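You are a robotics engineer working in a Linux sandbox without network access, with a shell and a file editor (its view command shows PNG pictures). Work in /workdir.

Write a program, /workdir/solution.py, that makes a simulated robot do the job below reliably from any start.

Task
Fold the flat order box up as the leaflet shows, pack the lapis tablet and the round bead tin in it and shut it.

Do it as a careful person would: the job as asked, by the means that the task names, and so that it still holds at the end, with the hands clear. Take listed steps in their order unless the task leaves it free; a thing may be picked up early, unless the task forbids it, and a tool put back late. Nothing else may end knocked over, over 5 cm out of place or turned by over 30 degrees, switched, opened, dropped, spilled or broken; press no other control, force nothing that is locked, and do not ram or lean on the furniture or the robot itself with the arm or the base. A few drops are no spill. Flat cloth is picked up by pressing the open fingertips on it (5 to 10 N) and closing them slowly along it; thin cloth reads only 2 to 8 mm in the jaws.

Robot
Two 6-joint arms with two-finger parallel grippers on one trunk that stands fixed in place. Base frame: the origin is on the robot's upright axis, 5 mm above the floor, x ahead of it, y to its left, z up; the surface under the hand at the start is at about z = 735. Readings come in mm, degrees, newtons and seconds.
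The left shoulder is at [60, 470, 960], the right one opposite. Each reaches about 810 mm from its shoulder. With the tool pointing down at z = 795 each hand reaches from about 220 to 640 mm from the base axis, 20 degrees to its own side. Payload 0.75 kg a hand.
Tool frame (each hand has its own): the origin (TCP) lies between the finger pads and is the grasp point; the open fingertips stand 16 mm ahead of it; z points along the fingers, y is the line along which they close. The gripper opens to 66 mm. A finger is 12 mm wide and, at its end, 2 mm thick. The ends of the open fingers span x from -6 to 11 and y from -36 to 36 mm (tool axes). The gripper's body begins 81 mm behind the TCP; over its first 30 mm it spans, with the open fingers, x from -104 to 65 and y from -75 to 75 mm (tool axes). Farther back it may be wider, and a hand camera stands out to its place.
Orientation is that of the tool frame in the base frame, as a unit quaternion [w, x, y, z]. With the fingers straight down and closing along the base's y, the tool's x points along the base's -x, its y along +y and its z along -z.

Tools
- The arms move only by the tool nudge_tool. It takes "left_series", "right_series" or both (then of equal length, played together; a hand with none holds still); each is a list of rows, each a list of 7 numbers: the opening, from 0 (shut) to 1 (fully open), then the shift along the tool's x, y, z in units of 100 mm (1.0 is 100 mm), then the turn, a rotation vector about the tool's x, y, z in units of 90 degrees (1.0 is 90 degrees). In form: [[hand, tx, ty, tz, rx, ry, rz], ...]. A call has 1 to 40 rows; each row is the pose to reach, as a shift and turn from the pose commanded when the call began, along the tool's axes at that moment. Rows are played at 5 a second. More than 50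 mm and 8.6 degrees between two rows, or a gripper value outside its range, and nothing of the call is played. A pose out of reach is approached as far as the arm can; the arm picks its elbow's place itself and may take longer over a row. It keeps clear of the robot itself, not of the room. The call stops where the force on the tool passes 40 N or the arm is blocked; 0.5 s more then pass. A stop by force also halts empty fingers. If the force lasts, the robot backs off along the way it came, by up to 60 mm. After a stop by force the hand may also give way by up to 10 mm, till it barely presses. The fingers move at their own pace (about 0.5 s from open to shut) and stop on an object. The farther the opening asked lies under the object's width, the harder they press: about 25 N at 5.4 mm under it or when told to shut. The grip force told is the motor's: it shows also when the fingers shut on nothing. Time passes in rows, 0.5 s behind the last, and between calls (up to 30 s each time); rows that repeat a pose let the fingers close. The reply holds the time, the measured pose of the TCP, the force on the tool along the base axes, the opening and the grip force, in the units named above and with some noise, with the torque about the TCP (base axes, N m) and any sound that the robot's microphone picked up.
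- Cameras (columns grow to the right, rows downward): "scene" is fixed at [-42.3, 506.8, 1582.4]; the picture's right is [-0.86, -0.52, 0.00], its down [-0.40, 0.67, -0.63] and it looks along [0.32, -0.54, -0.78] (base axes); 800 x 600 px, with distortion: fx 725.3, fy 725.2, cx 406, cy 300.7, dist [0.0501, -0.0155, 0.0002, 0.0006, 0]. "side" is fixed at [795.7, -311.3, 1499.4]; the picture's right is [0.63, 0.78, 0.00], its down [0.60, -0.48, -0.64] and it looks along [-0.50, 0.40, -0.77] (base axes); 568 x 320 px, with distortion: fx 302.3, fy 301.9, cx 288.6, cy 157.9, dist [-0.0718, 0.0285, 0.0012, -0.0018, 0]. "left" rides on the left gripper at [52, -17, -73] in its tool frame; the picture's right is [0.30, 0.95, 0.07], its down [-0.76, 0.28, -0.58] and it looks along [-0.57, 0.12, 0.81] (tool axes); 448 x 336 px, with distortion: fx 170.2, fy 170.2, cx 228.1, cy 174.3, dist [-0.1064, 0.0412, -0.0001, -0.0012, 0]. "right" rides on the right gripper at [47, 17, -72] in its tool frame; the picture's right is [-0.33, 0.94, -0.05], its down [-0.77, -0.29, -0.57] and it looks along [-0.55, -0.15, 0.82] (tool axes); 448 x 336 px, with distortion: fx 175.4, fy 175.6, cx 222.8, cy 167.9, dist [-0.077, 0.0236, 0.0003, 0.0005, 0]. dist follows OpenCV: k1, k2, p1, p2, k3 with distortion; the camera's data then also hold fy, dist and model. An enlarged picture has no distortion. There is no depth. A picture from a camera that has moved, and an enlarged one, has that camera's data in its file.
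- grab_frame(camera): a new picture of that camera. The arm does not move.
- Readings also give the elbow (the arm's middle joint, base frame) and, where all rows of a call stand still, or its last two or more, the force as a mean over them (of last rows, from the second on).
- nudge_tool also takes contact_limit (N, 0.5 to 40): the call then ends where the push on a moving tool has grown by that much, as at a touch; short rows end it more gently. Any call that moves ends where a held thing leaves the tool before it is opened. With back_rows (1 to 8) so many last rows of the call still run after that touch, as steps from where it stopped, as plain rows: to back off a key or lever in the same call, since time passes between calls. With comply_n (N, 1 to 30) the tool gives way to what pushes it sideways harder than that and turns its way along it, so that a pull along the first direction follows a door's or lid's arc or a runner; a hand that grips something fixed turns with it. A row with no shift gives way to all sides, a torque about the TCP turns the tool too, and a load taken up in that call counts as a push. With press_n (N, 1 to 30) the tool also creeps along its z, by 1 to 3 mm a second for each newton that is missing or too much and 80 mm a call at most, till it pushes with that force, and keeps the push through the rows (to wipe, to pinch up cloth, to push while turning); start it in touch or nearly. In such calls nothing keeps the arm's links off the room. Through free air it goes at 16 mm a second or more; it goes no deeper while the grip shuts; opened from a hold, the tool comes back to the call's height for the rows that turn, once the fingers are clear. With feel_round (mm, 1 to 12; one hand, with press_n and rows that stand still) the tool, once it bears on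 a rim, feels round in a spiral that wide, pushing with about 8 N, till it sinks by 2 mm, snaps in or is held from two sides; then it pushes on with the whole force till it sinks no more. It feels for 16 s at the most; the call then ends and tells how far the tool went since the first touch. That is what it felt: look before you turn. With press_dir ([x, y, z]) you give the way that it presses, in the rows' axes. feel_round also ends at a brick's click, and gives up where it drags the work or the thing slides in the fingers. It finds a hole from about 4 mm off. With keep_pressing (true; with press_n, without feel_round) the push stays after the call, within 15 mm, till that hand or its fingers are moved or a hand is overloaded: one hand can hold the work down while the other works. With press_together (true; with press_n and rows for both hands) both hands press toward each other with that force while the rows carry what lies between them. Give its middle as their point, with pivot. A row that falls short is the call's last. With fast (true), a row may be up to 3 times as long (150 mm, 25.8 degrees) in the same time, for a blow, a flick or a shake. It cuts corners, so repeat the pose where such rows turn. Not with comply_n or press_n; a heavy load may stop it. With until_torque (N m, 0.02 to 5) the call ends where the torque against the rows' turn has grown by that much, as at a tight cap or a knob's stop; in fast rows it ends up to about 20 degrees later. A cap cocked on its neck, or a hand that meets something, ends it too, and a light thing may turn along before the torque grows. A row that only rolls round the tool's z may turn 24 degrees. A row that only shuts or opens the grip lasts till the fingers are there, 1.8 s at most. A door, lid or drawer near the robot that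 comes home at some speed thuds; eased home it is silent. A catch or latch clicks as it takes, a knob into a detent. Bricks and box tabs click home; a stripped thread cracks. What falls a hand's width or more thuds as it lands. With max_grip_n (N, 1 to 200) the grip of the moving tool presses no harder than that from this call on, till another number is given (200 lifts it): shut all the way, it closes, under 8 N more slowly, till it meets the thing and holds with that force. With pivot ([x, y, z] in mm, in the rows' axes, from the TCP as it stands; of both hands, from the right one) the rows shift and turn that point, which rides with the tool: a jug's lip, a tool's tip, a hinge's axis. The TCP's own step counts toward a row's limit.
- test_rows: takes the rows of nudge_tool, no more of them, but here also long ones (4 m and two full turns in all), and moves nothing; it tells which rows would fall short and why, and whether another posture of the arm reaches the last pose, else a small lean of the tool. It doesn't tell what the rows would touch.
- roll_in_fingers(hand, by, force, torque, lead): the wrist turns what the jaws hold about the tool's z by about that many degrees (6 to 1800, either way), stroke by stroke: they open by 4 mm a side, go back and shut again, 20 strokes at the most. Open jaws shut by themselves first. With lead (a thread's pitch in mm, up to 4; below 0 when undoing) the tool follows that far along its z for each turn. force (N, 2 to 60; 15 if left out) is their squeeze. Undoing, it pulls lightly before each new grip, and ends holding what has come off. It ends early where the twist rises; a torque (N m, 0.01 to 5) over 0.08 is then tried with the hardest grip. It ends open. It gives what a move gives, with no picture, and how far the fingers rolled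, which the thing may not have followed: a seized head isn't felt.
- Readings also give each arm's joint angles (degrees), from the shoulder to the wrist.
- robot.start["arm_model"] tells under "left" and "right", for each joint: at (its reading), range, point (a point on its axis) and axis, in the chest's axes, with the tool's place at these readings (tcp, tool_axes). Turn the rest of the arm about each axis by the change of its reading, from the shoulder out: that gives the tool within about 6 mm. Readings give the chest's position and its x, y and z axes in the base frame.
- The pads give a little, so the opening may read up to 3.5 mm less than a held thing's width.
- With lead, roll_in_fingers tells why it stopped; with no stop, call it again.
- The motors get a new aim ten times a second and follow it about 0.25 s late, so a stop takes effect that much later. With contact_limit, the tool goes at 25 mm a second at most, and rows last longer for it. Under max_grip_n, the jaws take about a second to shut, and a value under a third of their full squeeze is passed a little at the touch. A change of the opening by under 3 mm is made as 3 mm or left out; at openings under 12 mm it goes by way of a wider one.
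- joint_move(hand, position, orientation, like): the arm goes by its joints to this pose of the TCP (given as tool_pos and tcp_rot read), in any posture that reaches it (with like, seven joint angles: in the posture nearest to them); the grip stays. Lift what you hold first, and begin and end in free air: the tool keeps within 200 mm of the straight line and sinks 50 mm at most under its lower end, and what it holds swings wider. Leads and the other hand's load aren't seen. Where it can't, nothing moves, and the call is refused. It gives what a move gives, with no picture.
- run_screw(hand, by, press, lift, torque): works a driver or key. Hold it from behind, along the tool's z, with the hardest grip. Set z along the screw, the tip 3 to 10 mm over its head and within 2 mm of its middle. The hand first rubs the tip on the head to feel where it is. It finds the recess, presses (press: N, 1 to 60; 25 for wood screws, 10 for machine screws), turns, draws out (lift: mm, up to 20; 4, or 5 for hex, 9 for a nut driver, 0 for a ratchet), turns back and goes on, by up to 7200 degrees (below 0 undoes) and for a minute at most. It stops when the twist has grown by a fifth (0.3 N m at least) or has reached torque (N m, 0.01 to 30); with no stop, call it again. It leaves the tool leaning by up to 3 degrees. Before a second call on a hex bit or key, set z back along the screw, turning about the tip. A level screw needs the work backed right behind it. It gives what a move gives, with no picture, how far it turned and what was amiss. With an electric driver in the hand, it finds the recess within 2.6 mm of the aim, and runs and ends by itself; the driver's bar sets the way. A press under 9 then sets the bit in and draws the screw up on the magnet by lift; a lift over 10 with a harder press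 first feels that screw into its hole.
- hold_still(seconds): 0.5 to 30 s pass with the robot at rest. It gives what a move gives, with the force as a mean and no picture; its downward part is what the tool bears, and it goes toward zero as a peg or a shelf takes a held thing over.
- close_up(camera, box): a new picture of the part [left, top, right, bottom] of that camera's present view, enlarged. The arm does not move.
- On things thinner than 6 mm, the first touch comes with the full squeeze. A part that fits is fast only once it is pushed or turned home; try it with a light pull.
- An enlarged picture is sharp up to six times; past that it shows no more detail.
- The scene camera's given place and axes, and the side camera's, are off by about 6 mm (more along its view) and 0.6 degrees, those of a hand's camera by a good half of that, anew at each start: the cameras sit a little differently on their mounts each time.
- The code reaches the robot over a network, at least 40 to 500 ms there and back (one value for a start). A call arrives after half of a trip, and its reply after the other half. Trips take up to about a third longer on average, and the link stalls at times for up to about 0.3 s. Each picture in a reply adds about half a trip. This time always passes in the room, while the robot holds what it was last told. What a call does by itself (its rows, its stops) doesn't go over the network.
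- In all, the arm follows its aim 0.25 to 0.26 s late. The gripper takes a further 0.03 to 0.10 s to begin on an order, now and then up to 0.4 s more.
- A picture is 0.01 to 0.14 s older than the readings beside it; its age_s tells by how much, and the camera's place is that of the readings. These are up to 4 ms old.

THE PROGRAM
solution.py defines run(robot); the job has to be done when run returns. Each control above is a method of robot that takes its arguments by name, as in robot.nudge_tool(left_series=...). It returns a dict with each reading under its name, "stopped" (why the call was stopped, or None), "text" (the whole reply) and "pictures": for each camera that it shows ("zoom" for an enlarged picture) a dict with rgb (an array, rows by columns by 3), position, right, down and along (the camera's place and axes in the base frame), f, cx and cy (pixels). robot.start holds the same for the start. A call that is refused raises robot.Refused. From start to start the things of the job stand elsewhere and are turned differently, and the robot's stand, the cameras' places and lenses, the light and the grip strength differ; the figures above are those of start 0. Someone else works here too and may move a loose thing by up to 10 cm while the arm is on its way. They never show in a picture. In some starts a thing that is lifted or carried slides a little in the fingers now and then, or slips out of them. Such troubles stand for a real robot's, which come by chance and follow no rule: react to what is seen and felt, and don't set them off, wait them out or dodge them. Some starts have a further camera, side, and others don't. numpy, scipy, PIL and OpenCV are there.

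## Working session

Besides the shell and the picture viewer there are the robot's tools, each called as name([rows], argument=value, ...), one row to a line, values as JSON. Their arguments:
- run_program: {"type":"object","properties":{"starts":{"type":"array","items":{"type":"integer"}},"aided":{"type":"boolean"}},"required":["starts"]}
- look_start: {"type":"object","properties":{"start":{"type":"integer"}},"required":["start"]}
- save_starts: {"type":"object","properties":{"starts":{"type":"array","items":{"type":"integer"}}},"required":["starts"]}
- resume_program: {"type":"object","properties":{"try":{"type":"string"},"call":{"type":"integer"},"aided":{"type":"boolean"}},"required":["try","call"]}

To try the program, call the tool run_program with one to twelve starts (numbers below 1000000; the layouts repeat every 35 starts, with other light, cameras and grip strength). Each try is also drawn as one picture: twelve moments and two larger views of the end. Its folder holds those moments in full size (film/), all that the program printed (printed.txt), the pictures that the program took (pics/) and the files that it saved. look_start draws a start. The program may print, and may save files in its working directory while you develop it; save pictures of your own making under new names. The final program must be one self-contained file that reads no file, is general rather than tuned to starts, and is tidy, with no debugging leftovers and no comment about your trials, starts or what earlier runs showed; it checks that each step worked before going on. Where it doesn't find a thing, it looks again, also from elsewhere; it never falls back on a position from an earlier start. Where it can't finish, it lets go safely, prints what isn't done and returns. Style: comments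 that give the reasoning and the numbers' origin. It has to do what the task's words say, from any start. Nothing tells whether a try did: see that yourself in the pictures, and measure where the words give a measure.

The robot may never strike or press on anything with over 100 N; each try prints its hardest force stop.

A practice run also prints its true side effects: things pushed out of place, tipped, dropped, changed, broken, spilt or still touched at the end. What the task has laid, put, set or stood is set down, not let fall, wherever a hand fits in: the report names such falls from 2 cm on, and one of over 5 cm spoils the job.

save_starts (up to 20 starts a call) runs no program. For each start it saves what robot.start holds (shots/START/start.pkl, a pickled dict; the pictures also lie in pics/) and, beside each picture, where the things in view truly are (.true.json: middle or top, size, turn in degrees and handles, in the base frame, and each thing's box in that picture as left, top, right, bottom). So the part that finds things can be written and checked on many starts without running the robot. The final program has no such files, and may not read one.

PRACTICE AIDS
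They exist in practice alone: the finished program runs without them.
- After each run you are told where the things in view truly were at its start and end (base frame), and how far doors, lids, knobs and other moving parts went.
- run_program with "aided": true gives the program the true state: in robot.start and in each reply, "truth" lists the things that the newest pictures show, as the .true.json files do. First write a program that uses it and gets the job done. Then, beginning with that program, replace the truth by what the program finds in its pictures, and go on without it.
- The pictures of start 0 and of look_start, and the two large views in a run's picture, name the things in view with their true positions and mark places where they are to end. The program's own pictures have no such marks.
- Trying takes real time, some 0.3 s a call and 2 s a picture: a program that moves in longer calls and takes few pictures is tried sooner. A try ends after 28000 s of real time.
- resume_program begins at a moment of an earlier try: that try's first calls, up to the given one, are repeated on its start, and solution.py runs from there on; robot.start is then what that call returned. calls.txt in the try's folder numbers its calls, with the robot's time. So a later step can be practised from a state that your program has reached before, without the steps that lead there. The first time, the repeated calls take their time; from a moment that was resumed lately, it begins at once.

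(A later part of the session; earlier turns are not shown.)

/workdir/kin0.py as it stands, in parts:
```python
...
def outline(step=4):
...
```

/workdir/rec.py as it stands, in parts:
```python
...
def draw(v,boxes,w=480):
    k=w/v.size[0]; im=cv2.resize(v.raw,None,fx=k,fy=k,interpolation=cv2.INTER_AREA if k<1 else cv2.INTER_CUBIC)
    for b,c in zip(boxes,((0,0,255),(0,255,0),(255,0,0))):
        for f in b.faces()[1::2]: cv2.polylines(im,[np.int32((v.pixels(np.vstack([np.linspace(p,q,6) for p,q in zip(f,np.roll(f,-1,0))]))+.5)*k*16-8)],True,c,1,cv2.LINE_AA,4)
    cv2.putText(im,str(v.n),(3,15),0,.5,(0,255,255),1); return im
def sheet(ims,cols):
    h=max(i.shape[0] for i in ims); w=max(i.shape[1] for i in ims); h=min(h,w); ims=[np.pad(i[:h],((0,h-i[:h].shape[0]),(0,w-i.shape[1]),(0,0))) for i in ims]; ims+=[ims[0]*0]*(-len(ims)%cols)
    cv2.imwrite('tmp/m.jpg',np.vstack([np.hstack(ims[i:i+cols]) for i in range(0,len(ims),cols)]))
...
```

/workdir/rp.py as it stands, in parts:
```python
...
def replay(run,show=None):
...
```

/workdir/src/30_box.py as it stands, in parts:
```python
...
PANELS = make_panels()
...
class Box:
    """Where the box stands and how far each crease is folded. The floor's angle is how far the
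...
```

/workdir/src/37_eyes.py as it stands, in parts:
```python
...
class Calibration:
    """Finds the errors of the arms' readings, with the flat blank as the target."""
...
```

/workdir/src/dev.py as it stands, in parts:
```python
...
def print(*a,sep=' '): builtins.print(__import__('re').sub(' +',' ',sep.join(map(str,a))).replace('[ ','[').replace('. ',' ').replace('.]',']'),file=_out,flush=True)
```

run_program(starts=[84,108,146,71,122,116,83,110], aided=true)

```text
start 84: the program ran to its end; ended at 967 s after 742 calls; force stops 0; side effects: none; picture: runs/076_start84/film.png
truly, at the start (base frame, mm): flat order box middle [473.0, -55.0, 750.0], turned -159.0 degrees; lapis tablet middle [364.0, 221.0, 756.0], turned 82.0 degrees; flat order box inside top [473.0, -56.0, 751.0], turned -159.0 degrees; round bead tin middle [405.0, 351.0, 758.0], turned 166.0 degrees; flat order box right side middle [374.0, -93.0, 750.0], turned to -0.0 degrees (shut 90.0, open 0.0); flat order box right front ear middle [337.0, 3.0, 750.0], turned to -0.0 degrees (shut 90.0, open 0.0); flat order box right back ear middle [410.0, -186.0, 750.0], turned to 0.0 degrees (shut 90.0, open 0.0); flat order box front wall middle [436.0, 39.0, 750.0], turned to -0.0 degrees (shut 90.0, open 0.0); flat order box back wall middle [509.0, -149.0, 750.0], turned to -0.0 degrees (shut 90.0, open 0.0); flat order box wall top middle [426.0, 65.0, 750.0], turned to -0.0 degrees (shut 90.0, open 0.0); flat order box inner wall middle [417.0, 90.0, 750.0], turned to 0.0 degrees (shut 90.0, open 0.0); flat order box right lid wing middle [455.0, -275.0, 750.0], turned to 0.0 degrees (shut 90.0, open 0.0); flat order box lid middle [543.0, -238.0, 750.0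], turned to 0.0 degrees (shut 90.0, open 0.0); flat order box left side middle [571.0, -17.0, 750.0], turned to -0.0 degrees (shut 90.0, open 0.0); flat order box left front ear middle [534.0, 79.0, 750.0], turned to -0.0 degrees (shut 90.0, open 0.0); flat order box left back ear middle [607.0, -110.0, 750.0], turned to 0.0 degrees (shut 90.0, open 0.0)
truly, at the end (base frame, mm): flat order box middle [376.0, 90.0, 750.0], turned -175.0 degrees; lapis tablet middle [346.0, 83.0, 759.0], turned 96.0 degrees; flat order box inside top [376.0, 89.0, 751.0], turned -175.0 degrees; round bead tin middle [411.0, 87.0, 761.0], turned 171.0 degrees; flat order box wall top middle [369.0, 163.0, 798.0], turned to 92.9 degrees (shut 90.0, open 0.0); flat order box front wall middle [369.0, 167.0, 774.0], turned to 89.4 degrees (shut 90.0, open 0.0); flat order box inner wall middle [369.0, 160.0, 774.0], turned to 86.2 degrees (shut 90.0, open 0.0); flat order box lid flap middle [370.0, 156.0, 775.0], turned to 90.5 degrees (shut 90.0, open 0.0); flat order box left front ear middle [421.0, 168.0, 774.0], turned to 89.6 degrees (shut 90.0, open 0.0); flat order box lid middle [376.0, 86.0, 796.0], turned to 90.9 degrees (shut 90.0, open 0.0); flat order box right lid wing middle [298.0, 81.0, 778.0], turned to 87.7 degrees (shut 90.0, open 0.0); flat order box right side middle [294.0, 83.0, 774.0], turned to 89.5 degrees (shut 90.0, open 0.0); flat order box left lid wing middle [453.0, 95.0, 778.0], turned to 87.7 degrees (shut 90.0, open 0.0); flat order box left side middle [457.0, 97.0, 774.0], turned to 89.5 degrees (shut 90.0, open 0.0); flat order box right back ear middle [327.0, 15.0, 774.0], turned to 95.3 degrees (shut 90.0, open 0.0); flat order box back wall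 middle [382.0, 14.0, 774.0], turned to 90.5 degrees (shut 90.0, open 0.0)
truly, parts that move: flat order box right side turns from 90 (shut) to 0 (open) degrees: -0 at the start, -0 to 135.2 on the way, 89.5 at the end; flat order box right front ear turns from 90 (shut) to 0 (open) degrees: -0 at the start, -1.8 to 164.4 on the way, 89.6 at the end; flat order box right back ear turns from 90 (shut) to 0 (open) degrees: 0 at the start, -1.8 to 172 on the way, 95.3 at the end; flat order box front wall turns from 90 (shut) to 0 (open) degrees: -0 at the start, -0 to 90.6 on the way, 89.4 at the end; flat order box back wall turns from 90 (shut) to 0 (open) degrees: -0 at the start, -1 to 90.7 on the way, 90.5 at the end; flat order box wall top turns from 90 (shut) to 0 (open) degrees: -0 at the start, -0 to 96.6 on the way, 92.9 at the end; flat order box inner wall turns from 90 (shut) to 0 (open) degrees: 0 at the start, 0 to 108.3 on the way, 86.2 at the end; flat order box right lid wing turns from 90 (shut) to 0 (open) degrees: 0 at the start, 0 to 96.8 on the way, 87.7 at the end

start 108: the program ran to its end; ended at 994 s after 754 calls; force stops 0; side effects: none; picture: runs/076_start108/film.png
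truly, at the start (base frame, mm): flat order box middle [468.0, -221.0, 751.0], turned 146.0 degrees; lapis tablet middle [392.0, 131.0, 758.0], turned 170.0 degrees; flat order box inside top [467.0, -222.0, 753.0], turned 146.0 degrees; round bead tin middle [287.0, 61.0, 759.0], turned 57.0 degrees; flat order box right back ear middle [324.0, -244.0, 751.0], turned to 0.0 degrees (shut 90.0, open 0.0); flat order box right side middle [381.0, -161.0, 751.0], turned to 0.0 degrees (shut 90.0, open 0.0); flat order box right lid wing middle [276.0, -331.0, 751.0], turned to 0.0 degrees (shut 90.0, open 0.0); flat order box back wall middle [411.0, -304.0, 751.0], turned to -0.0 degrees (shut 90.0, open 0.0); flat order box right front ear middle [439.0, -77.0, 751.0], turned to -0.0 degrees (shut 90.0, open 0.0); flat order box lid middle [357.0, -383.0, 751.0], turned to 0.0 degrees (shut 90.0, open 0.0); flat order box front wall middle [525.0, -138.0, 751.0], turned to -0.0 degrees (shut 90.0, open 0.0); flat order box wall top middle [540.0, -115.0, 751.0], turned to -0.0 degrees (shut 90.0, open 0.0); flat order box left back ear middle [498.0, -363.0, 751.0], turned to 0.0 degrees (shut 90.0, open 0.0); flat order box lid flap middle [305.0, -458.0, 751.0], turned to 0.0 degrees (shut 90.0, open 0.0); flat order box left side middle [555.0, -281.0, 751.0], turned to -0.0 degrees (shut 90.0, open 0.0); flat order box inner wall middle [555.0, -93.0, 751.0], turned to 0.0 degrees (shut 90.0, open 0.0)
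truly, at the end (base frame, mm): flat order box middle [374.0, 99.0, 751.0], turned -175.0 degrees; lapis tablet middle [347.0, 87.0, 761.0], turned -83.0 degrees; flat order box inside top [374.0, 97.0, 753.0], turned -175.0 degrees; round bead tin middle [412.0, 92.0, 762.0], turned 62.0 degrees; flat order box wall top middle [368.0, 172.0, 799.0], turned to 93.8 degrees (shut 90.0, open 0.0); flat order box front wall middle [367.0, 175.0, 776.0], turned to 89.4 degrees (shut 90.0, open 0.0); flat order box inner wall middle [368.0, 168.0, 775.0], turned to 85.3 degrees (shut 90.0, open 0.0); flat order box lid flap middle [368.0, 164.0, 773.0], turned to 89.7 degrees (shut 90.0, open 0.0); flat order box lid middle [375.0, 94.0, 796.0], turned to 92.0 degrees (shut 90.0, open 0.0); flat order box right side middle [293.0, 92.0, 776.0], turned to 89.7 degrees (shut 90.0, open 0.0); flat order box right lid wing middle [297.0, 90.0, 778.0], turned to 87.8 degrees (shut 90.0, open 0.0); flat order box left lid wing middle [452.0, 103.0, 778.0], turned to 87.8 degrees (shut 90.0, open 0.0); flat order box left side middle [456.0, 106.0, 776.0], turned to 89.7 degrees (shut 90.0, open 0.0); flat order box right back ear middle [326.0, 23.0, 776.0], turned to 94.5 degrees (shut 90.0, open 0.0); flat order box back wall middle [381.0, 23.0, 776.0], turned to 90.6 degrees (shut 90.0, open 0.0); flat order box left back ear middle [435.0, 32.0, 776.0], turned to 93.5 degrees (shut 90.0, open 0.0)
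truly, parts that move: flat order box right back ear turns from 90 (shut) to 0 (open) degrees: 0 at the start, -11.6 to 172 on the way, 94.5 at the end; flat order box right side turns from 90 (shut) to 0 (open) degrees: 0 at the start, 0 to 140.1 on the way, 89.7 at the end; flat order box right lid wing turns from 90 (shut) to 0 (open) degrees: 0 at the start, 0 to 93.1 on the way, 87.8 at the end; flat order box back wall turns from 90 (shut) to 0 (open) degrees: -0 at the start, -1.1 to 90.7 on the way, 90.6 at the end; flat order box right front ear turns from 90 (shut) to 0 (open) degrees: -0 at the start, -11.6 to 167.7 on the way, 89.6 at the end; flat order box lid turns from 90 (shut) to 0 (open) degrees: 0 at the start, -2.8 to 92 on the way, 92 at the end; flat order box front wall turns from 90 (shut) to 0 (open) degrees: -0 at the start, -0 to 90.6 on the way, 89.4 at the end; flat order box wall top turns from 90 (shut) to 0 (open) degrees: -0 at the start, -0 to 97.3 on the way, 93.8 at the end

start 146: the program ran to its end; ended at 979 s after 733 calls; force stops 0; side effects: none; picture: runs/076_start146/film.png
truly, at the start (base frame, mm): flat order box middle [462.0, -202.0, 735.0], turned 161.0 degrees; lapis tablet middle [369.0, 16.0, 742.0], turned 127.0 degrees; flat order box inside top [461.0, -204.0, 736.0], turned 161.0 degrees; round bead tin middle [537.0, 65.0, 742.0], turned -159.0 degrees; flat order box back wall middle [430.0, -298.0, 735.0], turned to -0.0 degrees (shut 90.0, open 0.0); flat order box lid middle [400.0, -388.0, 735.0], turned to 0.0 degrees (shut 90.0, open 0.0); flat order box right back ear middle [330.0, -264.0, 735.0], turned to 0.0 degrees (shut 90.0, open 0.0); flat order box right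 lid wing middle [308.0, -361.0, 735.0], turned to 0.0 degrees (shut 90.0, open 0.0); flat order box left back ear middle [530.0, -331.0, 735.0], turned to 0.0 degrees (shut 90.0, open 0.0); flat order box left lid wing middle [489.0, -421.0, 735.0], turned to 0.0 degrees (shut 90.0, open 0.0); flat order box right side middle [362.0, -169.0, 735.0], turned to -0.0 degrees (shut 90.0, open 0.0); flat order box lid flap middle [371.0, -474.0, 735.0], turned to 0.0 degrees (shut 90.0, open 0.0); flat order box left side middle [562.0, -236.0, 735.0], turned to -0.0 degrees (shut 90.0, open 0.0); flat order box right front ear middle [395.0, -71.0, 735.0], turned to -0.0 degrees (shut 90.0, open 0.0); flat order box front wall middle [494.0, -107.0, 735.0], turned to -0.0 degrees (shut 90.0, open 0.0); flat order box wall top middle [503.0, -81.0, 735.0], turned to -0.0 degrees (shut 90.0, open 0.0)
truly, at the end (base frame, mm): flat order box middle [364.0, 90.0, 735.0], turned -173.0 degrees; lapis tablet middle [337.0, 82.0, 745.0], turned -84.0 degrees; flat order box inside top [364.0, 89.0, 736.0], turned -173.0 degrees; round bead tin middle [403.0, 87.0, 745.0], turned 88.0 degrees; flat order box wall top middle [355.0, 163.0, 782.0], turned to 92.8 degrees (shut 90.0, open 0.0); flat order box front wall middle [355.0, 167.0, 759.0], turned to 89.4 degrees (shut 90.0, open 0.0); flat order box inner wall middle [356.0, 160.0, 759.0], turned to 86.3 degrees (shut 90.0, open 0.0); flat order box lid flap middle [356.0, 156.0, 756.0], turned to 89.2 degrees (shut 90.0, open 0.0); flat order box left front ear middle [407.0, 169.0, 759.0], turned to 89.6 degrees (shut 90.0, open 0.0); flat order box lid middle [365.0, 86.0, 779.0], turned to 92.1 degrees (shut 90.0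, open 0.0); flat order box right side middle [283.0, 81.0, 759.0], turned to 89.6 degrees (shut 90.0, open 0.0); flat order box right lid wing middle [287.0, 79.0, 761.0], turned to 87.8 degrees (shut 90.0, open 0.0); flat order box left lid wing middle [442.0, 97.0, 761.0], turned to 87.8 degrees (shut 90.0, open 0.0); flat order box left side middle [445.0, 100.0, 759.0], turned to 89.6 degrees (shut 90.0, open 0.0); flat order box right back ear middle [319.0, 12.0, 759.0], turned to 92.0 degrees (shut 90.0, open 0.0); flat order box back wall middle [373.0, 15.0, 759.0], turned to 90.6 degrees (shut 90.0, open 0.0)
truly, parts that move: flat order box back wall turns from 90 (shut) to 0 (open) degrees: -0 at the start, -1 to 90.6 on the way, 90.6 at the end; flat order box lid turns from 90 (shut) to 0 (open) degrees: 0 at the start, -3.2 to 92.1 on the way, 92.1 at the end; flat order box right back ear turns from 90 (shut) to 0 (open) degrees: 0 at the start, -11 to 172 on the way, 92 at the end; flat order box right lid wing turns from 90 (shut) to 0 (open) degrees: 0 at the start, 0 to 94.3 on the way, 87.8 at the end; flat order box left back ear turns from 90 (shut) to 0 (open) degrees: 0 at the start, -18.2 to 172 on the way, 93.5 at the end; flat order box left lid wing turns from 90 (shut) to 0 (open) degrees: 0 at the start, 0 to 104 on the way, 87.8 at the end; flat order box right side turns from 90 (shut) to 0 (open) degrees: -0 at the start, -0 to 139.8 on the way, 89.6 at the end; flat order box lid flap turns from 90 (shut) to 0 (open) degrees: 0 at the start, 0 to 152.9 on the way, 89.2 at the end

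start 71: the program ran to its end; ended at 1124 s after 750 calls; force stops 0; side effects: none; picture: runs/076_start71/film.png
truly, at the start (base frame, mm): flat order box middle [481.0, -258.0, 739.0], turned 162.0 degrees; lapis tablet middle [558.0, -57.0, 746.0], turned -32.0 degrees; flat order box inside top [480.0, -260.0, 740.0], turned 162.0 degrees; round bead tin middle [342.0, 140.0, 746.0], turned 107.0 degrees; flat order box right side middle [380.0, -226.0, 739.0], turned to -0.0 degrees (shut 90.0, open 0.0); flat order box right back ear middle [350.0, -321.0, 739.0], turned to 0.0 degrees (shut 90.0, open 0.0); flat order box right front ear middle [412.0, -129.0, 739.0], turned to -0.0 degrees (shut 90.0, open 0.0); flat order box back wall middle [450.0, -354.0, 739.0], turned to -0.0 degrees (shut 90.0, open 0.0); flat order box front wall middle [512.0, -163.0, 739.0], turned to -0.0 degrees (shut 90.0, open 0.0); flat order box right lid wing middle [329.0, -419.0, 739.0], turned to 0.0 degrees (shut 90.0, open 0.0); flat order box wall top middle [520.0, -136.0, 739.0], turned to -0.0 degrees (shut 90.0, open 0.0); flat order box lid middle [421.0, -445.0, 739.0], turned to 0.0 degrees (shut 90.0, open 0.0); flat order box inner wall middle [528.0, -111.0, 739.0], turned to 0.0 degrees (shut 90.0, open 0.0); flat order box left side middle [581.0, -291.0, 739.0], turned to -0.0 degrees (shut 90.0, open 0.0); flat order box left back ear middle [550.0, -386.0, 739.0], turned to 0.0 degrees (shut 90.0, open 0.0); flat order box left front ear middle [613.0, -193.0, 739.0], turned to -0.0 degrees (shut 90.0, open 0.0)
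truly, at the end (base frame, mm): flat order box middle [364.0, 85.0, 739.0], turned -172.0 degrees; lapis tablet middle [336.0, 76.0, 749.0], turned -79.0 degrees; flat order box inside top [365.0, 83.0, 740.0], turned -172.0 degrees; round bead tin middle [402.0, 86.0, 749.0], turned 116.0 degrees; flat order box wall top middle [354.0, 158.0, 787.0], turned to 92.3 degrees (shut 90.0, open 0.0); flat order box front wall middle [353.0, 161.0, 763.0], turned to 89.4 degrees (shut 90.0, open 0.0); flat order box inner wall middle [354.0, 154.0, 763.0], turned to 86.9 degrees (shut 90.0, open 0.0); flat order box right front ear middle [302.0, 150.0, 763.0], turned to 89.6 degrees (shut 90.0, open 0.0); flat order box lid flap middle [355.0, 151.0, 761.0], turned to 88.4 degrees (shut 90.0, open 0.0); flat order box left front ear middle [406.0, 165.0, 763.0], turned to 89.6 degrees (shut 90.0, open 0.0); flat order box lid middle [365.0, 80.0, 784.0], turned to 91.9 degrees (shut 90.0, open 0.0); flat order box right lid wing middle [288.0, 72.0, 765.0], turned to 87.8 degrees (shut 90.0, open 0.0); flat order box right side middle [283.0, 73.0, 763.0], turned to 89.6 degrees (shut 90.0, open 0.0); flat order box left lid wing middle [442.0, 93.0, 765.0], turned to 87.8 degrees (shut 90.0, open 0.0); flat order box left side middle [445.0, 96.0, 763.0], turned to 89.8 degrees (shut 90.0, open 0.0); flat order box right back ear middle [320.0, 7.0, 763.0], turned to 94.4 degrees (shut 90.0, open 0.0)
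truly, parts that move: flat order box right side turns from 90 (shut) to 0 (open) degrees: -0 at the start, -0 to 138.7 on the way, 89.6 at the end; flat order box right back ear turns from 90 (shut) to 0 (open) degrees: 0 at the start, -8.7 to 172 on the way, 94.4 at the end; flat order box right front ear turns from 90 (shut) to 0 (open) degrees: -0 at the start, -8.7 to 165.8 on the way, 89.6 at the end; flat order box back wall turns from 90 (shut) to 0 (open) degrees: -0 at the start, -1.3 to 90.8 on the way, 90.6 at the end; flat order box front wall turns from 90 (shut) to 0 (open) degrees: -0 at the start, -0 to 90.6 on the way, 89.4 at the end; flat order box right lid wing turns from 90 (shut) to 0 (open) degrees: 0 at the start, 0 to 100.9 on the way, 87.8 at the end; flat order box wall top turns from 90 (shut) to 0 (open) degrees: -0 at the start, -0 to 97.2 on the way, 92.3 at the end; flat order box lid turns from 90 (shut) to 0 (open) degrees: 0 at the start, -3.3 to 91.9 on the way, 91.9 at the end

start 122: the program ran to its end; ended at 1187 s after 715 calls; force stops 0; side effects: none; picture: runs/076_start122/film.png
truly, at the start (base frame, mm): flat order box middle [386.0, -225.0, 747.0], turned -151.0 degrees; lapis tablet middle [599.0, 21.0, 753.0], turned -34.0 degrees; flat order box inside top [387.0, -226.0, 748.0], turned -151.0 degrees; round bead tin middle [411.0, 29.0, 754.0], turned -127.0 degrees; flat order box back wall middle [434.0, -313.0, 747.0], turned to -0.0 degrees (shut 90.0, open 0.0); flat order box inner wall middle [312.0, -89.0, 747.0], turned to 0.0 degrees (shut 90.0, open 0.0); flat order box right back ear middle [342.0, -363.0, 747.0], turned to 0.0 degrees (shut 90.0, open 0.0); flat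 order box left front ear middle [429.0, -84.0, 747.0], turned to -0.0 degrees (shut 90.0, open 0.0); flat order box right side middle [293.0, -276.0, 747.0], turned to -0.0 degrees (shut 90.0, open 0.0); flat order box wall top middle [325.0, -112.0, 747.0], turned to -0.0 degrees (shut 90.0, open 0.0); flat order box lid middle [480.0, -397.0, 747.0], turned to 0.0 degrees (shut 90.0, open 0.0); flat order box left back ear middle [527.0, -262.0, 747.0], turned to 0.0 degrees (shut 90.0, open 0.0); flat order box left side middle [479.0, -174.0, 747.0], turned to -0.0 degrees (shut 90.0, open 0.0); flat order box front wall middle [338.0, -136.0, 747.0], turned to -0.0 degrees (shut 90.0, open 0.0); flat order box right lid wing middle [398.0, -445.0, 747.0], turned to 0.0 degrees (shut 90.0, open 0.0); flat order box right front ear middle [244.0, -186.0, 747.0], turned to -0.0 degrees (shut 90.0, open 0.0)
truly, at the end (base frame, mm): flat order box middle [367.0, 84.0, 747.0], turned -172.0 degrees; lapis tablet middle [339.0, 73.0, 756.0], turned -81.0 degrees; flat order box inside top [368.0, 82.0, 748.0], turned -172.0 degrees; round bead tin middle [403.0, 84.0, 757.0], turned -178.0 degrees; flat order box wall top middle [356.0, 156.0, 795.0], turned to 93.6 degrees (shut 90.0, open 0.0); flat order box front wall middle [356.0, 160.0, 771.0], turned to 89.4 degrees (shut 90.0, open 0.0); flat order box inner wall middle [357.0, 153.0, 771.0], turned to 85.5 degrees (shut 90.0, open 0.0); flat order box lid flap middle [357.0, 149.0, 769.0], turned to 88.3 degrees (shut 90.0, open 0.0); flat order box left front ear middle [408.0, 164.0, 771.0], turned to 89.6 degrees (shut 90.0, open 0.0); flat order box lid middle [368.0, 79.0, 791.0], turned to 92.0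 degrees (shut 90.0, open 0.0); flat order box right side middle [286.0, 72.0, 771.0], turned to 89.7 degrees (shut 90.0, open 0.0); flat order box right lid wing middle [291.0, 70.0, 773.0], turned to 87.8 degrees (shut 90.0, open 0.0); flat order box left lid wing middle [444.0, 93.0, 773.0], turned to 87.8 degrees (shut 90.0, open 0.0); flat order box left side middle [448.0, 96.0, 771.0], turned to 89.7 degrees (shut 90.0, open 0.0); flat order box right back ear middle [324.0, 5.0, 771.0], turned to 94.3 degrees (shut 90.0, open 0.0); flat order box back wall middle [378.0, 8.0, 771.0], turned to 90.6 degrees (shut 90.0, open 0.0)
truly, parts that move: flat order box back wall turns from 90 (shut) to 0 (open) degrees: -0 at the start, -1.1 to 90.7 on the way, 90.6 at the end; flat order box inner wall turns from 90 (shut) to 0 (open) degrees: 0 at the start, 0 to 107.8 on the way, 85.5 at the end; flat order box right back ear turns from 90 (shut) to 0 (open) degrees: 0 at the start, -2.8 to 172 on the way, 94.3 at the end; flat order box left front ear turns from 90 (shut) to 0 (open) degrees: -0 at the start, -0 to 167.8 on the way, 89.6 at the end; flat order box right side turns from 90 (shut) to 0 (open) degrees: -0 at the start, -0 to 135.8 on the way, 89.7 at the end; flat order box wall top turns from 90 (shut) to 0 (open) degrees: -0 at the start, -0 to 97 on the way, 93.6 at the end; flat order box lid turns from 90 (shut) to 0 (open) degrees: 0 at the start, -3.2 to 92 on the way, 92 at the end; flat order box left back ear turns from 90 (shut) to 0 (open) degrees: 0 at the start, 0 to 172 on the way, 94.6 at the end

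start 116: the program ran to its end; ended at 1040 s after 738 calls; force stops 0; side effects: none; picture: runs/076_start116/film.png
truly, at the start (base frame, mm): flat order box middle [486.0, -186.0, 741.0], turned 173.0 degrees; lapis tablet middle [602.0, 97.0, 747.0], turned -120.0 degrees; flat order box inside top [486.0, -188.0, 742.0], turned 173.0 degrees; round bead tin middle [467.0, 156.0, 748.0], turned -127.0 degrees; flat order box right back ear middle [369.0, -273.0, 741.0], turned to 0.0 degrees (shut 90.0, open 0.0); flat order box right side middle [381.0, -174.0, 741.0], turned to -0.0 degrees (shut 90.0, open 0.0); flat order box back wall middle [474.0, -286.0, 741.0], turned to -0.0 degrees (shut 90.0, open 0.0); flat order box right front ear middle [394.0, -72.0, 741.0], turned to -0.0 degrees (shut 90.0, open 0.0); flat order box right lid wing middle [368.0, -373.0, 741.0], turned to 0.0 degrees (shut 90.0, open 0.0); flat order box lid middle [462.0, -381.0, 741.0], turned to 0.0 degrees (shut 90.0, open 0.0); flat order box front wall middle [498.0, -86.0, 741.0], turned to -0.0 degrees (shut 90.0, open 0.0); flat order box inner wall middle [505.0, -32.0, 741.0], turned to 0.0 degrees (shut 90.0, open 0.0); flat order box wall top middle [502.0, -59.0, 741.0], turned to -0.0 degrees (shut 90.0, open 0.0); flat order box left back ear middle [579.0, -299.0, 741.0], turned to 0.0 degrees (shut 90.0, open 0.0); flat order box left side middle [591.0, -199.0, 741.0], turned to -0.0 degrees (shut 90.0, open 0.0); flat order box lid flap middle [452.0, -472.0, 741.0], turned to 0.0 degrees (shut 90.0, open 0.0)
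truly, at the end (base frame, mm): flat order box middle [376.0, 98.0, 741.0], turned -172.0 degrees; lapis tablet middle [351.0, 88.0, 750.0], turned -83.0 degrees; round bead tin middle [413.0, 98.0, 751.0], turned -121.0 degrees; flat order box wall top middle [366.0, 170.0, 788.0], turned to 93.0 degrees (shut 90.0, open 0.0); flat order box front wall middle [365.0, 174.0, 765.0], turned to 89.4 degrees (shut 90.0, open 0.0); flat order box inner wall middle [366.0, 167.0, 765.0], turned to 86.1 degrees (shut 90.0, open 0.0); flat order box lid middle [377.0, 93.0, 787.0], turned to 91.0 degrees (shut 90.0, open 0.0); flat order box right lid wing middle [299.0, 85.0, 768.0], turned to 87.8 degrees (shut 90.0, open 0.0); flat order box right side middle [295.0, 86.0, 765.0], turned to 89.5 degrees (shut 90.0, open 0.0); flat order box left lid wing middle [453.0, 106.0, 768.0], turned to 87.7 degrees (shut 90.0, open 0.0); flat order box left side middle [457.0, 109.0, 765.0], turned to 89.5 degrees (shut 90.0, open 0.0); flat order box right back ear middle [331.0, 19.0, 765.0], turned to 93.9 degrees (shut 90.0, open 0.0); flat order box back wall middle [386.0, 22.0, 765.0], turned to 90.6 degrees (shut 90.0, open 0.0); flat order box left back ear middle [440.0, 35.0, 765.0], turned to 94.5 degrees (shut 90.0, open 0.0)
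truly, parts that move: flat order box right back ear turns from 90 (shut) to 0 (open) degrees: 0 at the start, -7.4 to 172 on the way, 93.9 at the end; flat order box right side turns from 90 (shut) to 0 (open) degrees: -0 at the start, -0 to 138.1 on the way, 89.5 at the end; flat order box back wall turns from 90 (shut) to 0 (open) degrees: -0 at the start, -1.2 to 90.7 on the way, 90.6 at the end; flat order box right front ear turns from 90 (shut) to 0 (open) degrees: -0 at the start, -7.4 to 164.2 on the way, 89.6 at the end; flat order box right lid wing turns from 90 (shut) to 0 (open) degrees: 0 at the start, 0 to 100.1 on the way, 87.8 at the end; flat order box lid turns from 90 (shut) to 0 (open) degrees: 0 at the start, -3.2 to 91 on the way, 91 at the end; flat order box front wall turns from 90 (shut) to 0 (open) degrees: -0 at the start, -0 to 90.5 on the way, 89.4 at the end; flat order box inner wall turns from 90 (shut) to 0 (open) degrees: 0 at the start, 0 to 108.2 on the way, 86.1 at the end

start 83: the program ran to its end; ended at 1035 s after 659 calls; force stops 0; side effects: none; picture: runs/076_start83/film.png
truly, at the start (base frame, mm): flat order box middle [329.0, -47.0, 734.0], turned 134.0 degrees; lapis tablet middle [371.0, 180.0, 742.0], turned 76.0 degrees; flat order box inside top [327.0, -48.0, 736.0], turned 134.0 degrees; round bead tin middle [245.0, 172.0, 742.0], turned -162.0 degrees; flat order box right front ear middle [330.0, 100.0, 734.0], turned to -0.0 degrees (shut 90.0, open 0.0); flat order box left side middle [402.0, -124.0, 734.0], turned to -0.0 degrees (shut 90.0, open 0.0); flat order box back wall middle [256.0, -117.0, 734.0], turned to -0.0 degrees (shut 90.0, open 0.0); flat order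 box front wall middle [401.0, 22.0, 734.0], turned to -0.0 degrees (shut 90.0, open 0.0); flat order box left back ear middle [329.0, -193.0, 734.0], turned to 0.0 degrees (shut 90.0, open 0.0); flat order box left front ear middle [476.0, -53.0, 734.0], turned to -0.0 degrees (shut 90.0, open 0.0); flat order box inner wall middle [441.0, 60.0, 734.0], turned to 0.0 degrees (shut 90.0, open 0.0); flat order box wall top middle [421.0, 41.0, 734.0], turned to -0.0 degrees (shut 90.0, open 0.0); flat order box right side middle [256.0, 29.0, 734.0], turned to 0.0 degrees (shut 90.0, open 0.0); flat order box right back ear middle [183.0, -40.0, 734.0], turned to 0.0 degrees (shut 90.0, open 0.0); flat order box lid middle [187.0, -183.0, 734.0], turned to -0.0 degrees (shut 90.0, open 0.0); flat order box left lid wing middle [250.0, -254.0, 734.0], turned to 0.0 degrees (shut 90.0, open 0.0)
truly, at the end (base frame, mm): flat order box middle [371.0, 81.0, 734.0], turned -171.0 degrees; lapis tablet middle [343.0, 72.0, 745.0], turned 99.0 degrees; flat order box inside top [372.0, 80.0, 736.0], turned -171.0 degrees; round bead tin middle [410.0, 78.0, 745.0], turned -151.0 degrees; flat order box wall top middle [360.0, 154.0, 782.0], turned to 91.9 degrees (shut 90.0, open 0.0); flat order box front wall middle [360.0, 157.0, 758.0], turned to 89.4 degrees (shut 90.0, open 0.0); flat order box inner wall middle [361.0, 150.0, 758.0], turned to 87.2 degrees (shut 90.0, open 0.0); flat order box right front ear middle [309.0, 146.0, 758.0], turned to 89.6 degrees (shut 90.0, open 0.0); flat order box lid flap middle [361.0, 147.0, 756.0], turned to 88.3 degrees (shut 90.0, open 0.0); flat order box left front ear middle [412.0, 162.0, 758.0], turned to 89.6 degrees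 (shut 90.0, open 0.0); flat order box lid middle [372.0, 77.0, 779.0], turned to 92.0 degrees (shut 90.0, open 0.0); flat order box right side middle [291.0, 69.0, 758.0], turned to 89.8 degrees (shut 90.0, open 0.0); flat order box right lid wing middle [295.0, 67.0, 760.0], turned to 87.8 degrees (shut 90.0, open 0.0); flat order box left lid wing middle [449.0, 91.0, 760.0], turned to 87.8 degrees (shut 90.0, open 0.0); flat order box left side middle [452.0, 94.0, 758.0], turned to 89.6 degrees (shut 90.0, open 0.0); flat order box right back ear middle [328.0, 4.0, 758.0], turned to 96.5 degrees (shut 90.0, open 0.0)
truly, parts that move: flat order box right front ear turns from 90 (shut) to 0 (open) degrees: -0 at the start, -11.7 to 163.6 on the way, 89.6 at the end; flat order box left side turns from 90 (shut) to 0 (open) degrees: -0 at the start, -0 to 143.5 on the way, 89.6 at the end; flat order box back wall turns from 90 (shut) to 0 (open) degrees: -0 at the start, -1.1 to 90.8 on the way, 90.7 at the end; flat order box front wall turns from 90 (shut) to 0 (open) degrees: -0 at the start, -0 to 90.6 on the way, 89.4 at the end; flat order box left back ear turns from 90 (shut) to 0 (open) degrees: 0 at the start, -20.7 to 172 on the way, 94.2 at the end; flat order box left front ear turns from 90 (shut) to 0 (open) degrees: -0 at the start, -20.7 to 166.1 on the way, 89.6 at the end; flat order box inner wall turns from 90 (shut) to 0 (open) degrees: 0 at the start, 0 to 107.6 on the way, 87.2 at the end; flat order box wall top turns from 90 (shut) to 0 (open) degrees: -0 at the start, -0 to 97.1 on the way, 91.9 at the end

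start 110: the program ran to its end; ended at 1099 s after 777 calls; force stops 0; side effects: none; picture: runs/076_start110/film.png
truly, at the start (base frame, mm): flat order box middle [381.0, -269.0, 745.0], turned -179.0 degrees; lapis tablet middle [438.0, 49.0, 752.0], turned 157.0 degrees; flat order box inside top [381.0, -271.0, 747.0], turned -179.0 degrees; round bead tin middle [345.0, 101.0, 753.0], turned 118.0 degrees; flat order box back wall middle [383.0, -370.0, 745.0], turned to -0.0 degrees (shut 90.0, open 0.0); flat order box left side middle [487.0, -266.0, 745.0], turned to -0.0 degrees (shut 90.0, open 0.0); flat order box right side middle [275.0, -272.0, 745.0], turned to -0.0 degrees (shut 90.0, open 0.0); flat order box left back ear middle [489.0, -367.0, 745.0], turned to 0.0 degrees (shut 90.0, open 0.0); flat order box right back ear middle [278.0, -372.0, 745.0], turned to 0.0 degrees (shut 90.0, open 0.0); flat order box front wall middle [378.0, -168.0, 745.0], turned to -0.0 degrees (shut 90.0, open 0.0); flat order box inner wall middle [377.0, -114.0, 745.0], turned to 0.0 degrees (shut 90.0, open 0.0); flat order box lid middle [386.0, -465.0, 745.0], turned to 0.0 degrees (shut 90.0, open 0.0); flat order box wall top middle [378.0, -141.0, 745.0], turned to -0.0 degrees (shut 90.0, open 0.0); flat order box left front ear middle [484.0, -164.0, 745.0], turned to -0.0 degrees (shut 90.0, open 0.0); flat order box right front ear middle [273.0, -169.0, 745.0], turned to -0.0 degrees (shut 90.0, open 0.0); flat order box left lid wing middle [481.0, -466.0, 745.0], turned to 0.0 degrees (shut 90.0, open 0.0)
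truly, at the end (base frame, mm): flat order box middle [361.0, 82.0, 745.0], turned -172.0 degrees; flat order box inside top [361.0, 80.0, 747.0], turned -172.0 degrees; flat order box wall top middle [350.0, 155.0, 793.0], turned to 93.8 degrees (shut 90.0, open 0.0); flat order box front wall middle [350.0, 158.0, 769.0], turned to 89.4 degrees (shut 90.0, open 0.0); flat order box inner wall middle [351.0, 151.0, 769.0], turned to 85.3 degrees (shut 90.0, open 0.0); flat order box lid flap middle [351.0, 148.0, 767.0], turned to 87.9 degrees (shut 90.0, open 0.0); flat order box lid middle [361.0, 77.0, 790.0], turned to 92.3 degrees (shut 90.0, open 0.0); flat order box right side middle [280.0, 70.0, 769.0], turned to 89.6 degrees (shut 90.0, open 0.0); flat order box right lid wing middle [284.0, 68.0, 771.0], turned to 87.8 degrees (shut 90.0, open 0.0); flat order box left lid wing middle [438.0, 91.0, 771.0], turned to 87.8 degrees (shut 90.0, open 0.0); flat order box left side middle [442.0, 94.0, 769.0], turned to 89.6 degrees (shut 90.0, open 0.0); flat order box right back ear middle [317.0, 3.0, 769.0], turned to 92.2 degrees (shut 90.0, open 0.0); flat order box back wall middle [372.0, 6.0, 769.0], turned to 90.4 degrees (shut 90.0, open 0.0); order box leaflet middle [713.0, -245.0, 876.0], turned -88.0 degrees
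truly, parts that move: flat order box back wall turns from 90 (shut) to 0 (open) degrees: -0 at the start, -1.3 to 90.6 on the way, 90.4 at the end; flat order box left side turns from 90 (shut) to 0 (open) degrees: -0 at the start, -0 to 140.5 on the way, 89.6 at the end; flat order box right side turns from 90 (shut) to 0 (open) degrees: -0 at the start, -0 to 140.7 on the way, 89.6 at the end; flat order box left back ear turns from 90 (shut) to 0 (open) degrees: 0 at the start, -12.5 to 167.1 on the way, 92.9 at the end; flat order box right back ear turns from 90 (shut) to 0 (open) degrees: 0 at the start, -13 to 172 on the way, 92.2 at the end; flat order box front wall turns from 90 (shut) to 0 (open) degrees: -0 at the start, -0 to 90.5 on the way, 89.4 at the end; flat order box inner wall turns from 90 (shut) to 0 (open) degrees: 0 at the start, 0 to 107.3 on the way, 85.3 at the end; flat order box lid turns from 90 (shut) to 0 (open) degrees: 0 at the start, -3.2 to 92.3 on the way, 92.3 at the end
```

```bash
cd /workdir; rm -rf old/src_run76; cp -r src old/src_run76; for d in runs/076_*; do echo "== $d"; grep -E "FAILED|^[a-z]|#|err|!|packing|no t|survey" $d/out.txt | grep -v "heard: click" | cut -c1-150; done
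```

```text
== runs/076_start108
40 survey: cal[5 -7 -1]z-4 tab[0 2]-2 tin[1 0] True0f0f2110631111 cal[6 -9 -1]z-3 tab[0 3]-2 tin[-1 1] 
228 Rs FAILED: to[418 9]1 m9/1 
241 Rs FAILED: m-2/1 
694 packing: to[376 80]16 no tablet tab[1 0]2 tab[-4 1]-2 tab[0 0]1 tin[-3 3] tin[-2 2] tab[-1 2]1 tin[0 2] 
end 994 s cpu 68
== runs/076_start110
46 survey: cal[4 -6 0]z-1 tab[0 2]-1 tin[0 2] True0f0f301101101111010 cal[4 -4 0]z1 tab[2 0]-1 tin[0 1] 
 # 394 stopped in row 6 (left hand): the held thing left the tool; the commanded pose is now the measured one
556 Rw FAILED: Bk12 Rw4 m2/4 e4
573 Rw FAILED: m0/4 
587 look err [-0 5 0.2]
708 packing: Bk16 to[373 82]15 tab[-2 3]-1 tab[0 0]2 tin[1 3] tin[0 4] tab[-2 2]2 tin[0 4] e3
end 1099 s cpu 81
== runs/076_start116
40 survey: cal[-1 -2 0]z-1 tab[-1 0]0 tin[1 3] True0f0f003121112111002 cal[0 -3 0]z1 tab[0 1]0 tin[0 2] 
 # 341 stopped in row 6 (left hand): the held thing left the tool; the commanded pose is now the measured one
492 Rw FAILED: Rw6 m3/6 e3
504 Rw FAILED: Bk13 m4/6 
 # 637 stopped in row 3 (left hand): the held thing left the tool; the commanded pose is now the measured one
670 packing: to[376 83]16 tab[-1 3]0 tab[-2 4]2 rake tab[0 2]2 tab[1 0]-1 tin[1 1] tin[2 2] tin[1 2] tin[0 3] tab[-1 2]-1 tin[0 3] e3
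end 1040 s cpu 63
== runs/076_start122
40 survey: cal[-7 -6 0]z-1 tab[0 2]-2 tin[0 0] True0f0f11111113221114 cal[-5 -3 0]z1 tab[-1 1]-2 tin[0 1] 
175 Ls FAILED: to[375 -158]26 to[374 -133]27 True0f0f11111113221114101211112 cal[-3 -3 0]z1 m-2/0 e3
186 Ls FAILED: m-3/0 
213 look err [6.7 -0.6 -1 ]
652 packing: to[376 84]17 tab[1 2]2 tab[0 1]1 tin[2 1] tin[1 2] tab[0 2]1 tin[1 2] e3
end 1186 s cpu 63
== runs/076_start146
40 survey: cal[-3 -3 0]z-1 tab[0 2]1 tin[2 0] True0f0f1121112110200 cal[0 -5 0]z-0 tab[-1 1]1 tin[1 0] 
 # 391 stopped in row 6 (left hand): the held thing left the tool; the commanded pose is now the measured one
536 Rw FAILED: Rw7 m4/7 e3
548 Rw FAILED: Bk13 m8/7 
671 packing: to[373 84]17 tab[0 3]1 tab[0 0]-2 tin[-1 2] tin[2 1] tab[0 1]-2 tin[2 1] 
end 979 s cpu 62
== runs/076_start71
80 survey: cal[5 3 0]z-1 tab[-1 0]0 tin[-5 1] False0f0f cal[3 3 0]z-2 tab[1 0]0 tin[-2 1] True0f0f0f0f11211112014 cal[7 1 0]z2 tab[0 3]0 tin[-1 1] 
 # 347 stopped in row 7 (right hand): the held thing left the tool; the commanded pose is now the measured one
 # 449 stopped in row 6 (left hand): the held thing left the tool; the commanded pose is now the measured one
694 packing: to[374 84]16 tab[1 1]-2 tab[1 -1]0 tin[0 0] tin[0 1] tab[0 0]0 tin[0 1] e3
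end 1124 s cpu 78
== runs/076_start83
42 survey: cal[-1 0 0]z-2 tab[-1 2]0 tin[-2 0] True0f0f111221011111022 cal[-2 2 0]z-1 tab[-1 0]0 tin[0 1] 
 # 218 stopped in row 7 (right hand): the held thing left the tool; the commanded pose is now the measured one
602 packing: to[375 84]16 tab[-1 0]1 tab[0 1]-1 tin[-1 2] tin[-1 3] tab[-1 1]-1 tin[-1 3] 
end 1035 s cpu 53
== runs/076_start84
40 survey: cal[-3 2 0]z4 tab[-1 1]-2 tin[-2 -2] True0f0f01231010111112 cal[-2 -3 0]z3 tab[0 2]-2 tin[-2 2] 
 # 214 stopped in row 5 (right hand): the held thing left the tool; the commanded pose is now the measured one
434 Bk FAILED: Bk9 Lid-3 m2/29,35/0 
442 Bk FAILED: 
575 Rw FAILED: Bk12 Rw43 to[404 111]10 m40/43 e3
685 packing: to[374 83]16 tab[-1 0]0 tab[0 1]-2 tin[-1 1] tin[0 1] tab[-1 1]2 tin[0 1] 
end 966 s cpu 62
```

```bash
cd /workdir && export OMP_NUM_THREADS=1 OPENBLAS_NUM_THREADS=1 && cat > t16.py <<'E'
from rp import *
sb=Calibration.sight_blank; S=[]
def f(s,v):
    r=sb(s,v); S.append(draw(v,[Box(s.lies[-1])],200)); print(v.camera.name[0],v.n,int(r),end='; '); return r
Calibration.sight_blank=f
def ag(s): raise KeyboardInterrupt
Calibration.agrees=ag
try: replay('076_start71')
except KeyboardInterrupt: pass
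sheet(S[:16],6)
E
python3 t16.py; python3 -c "
from rec import *
print({n:(PANELS[n].outline@PANELS[n].out[:2]).max()-PANELS[n].hinge@PANELS[n].out for n in('near side','near wing','flap')})"
```

```text
l 4 1; l 6 1; l 8 0; r 10 1; r 12 1; r 14 1; l 20 1; l 22 1; l 24 1; l 26 0; l 28 0; r 31 1; r 33 1; r 35 1; r 37 1; r 39 1; 076_start71 0f0f3101199511124 {'near side': np.float64(47.80000305175781), 'near wing': np.float64(40.0), 'flap': np.float64(39.10000000000002)}
```

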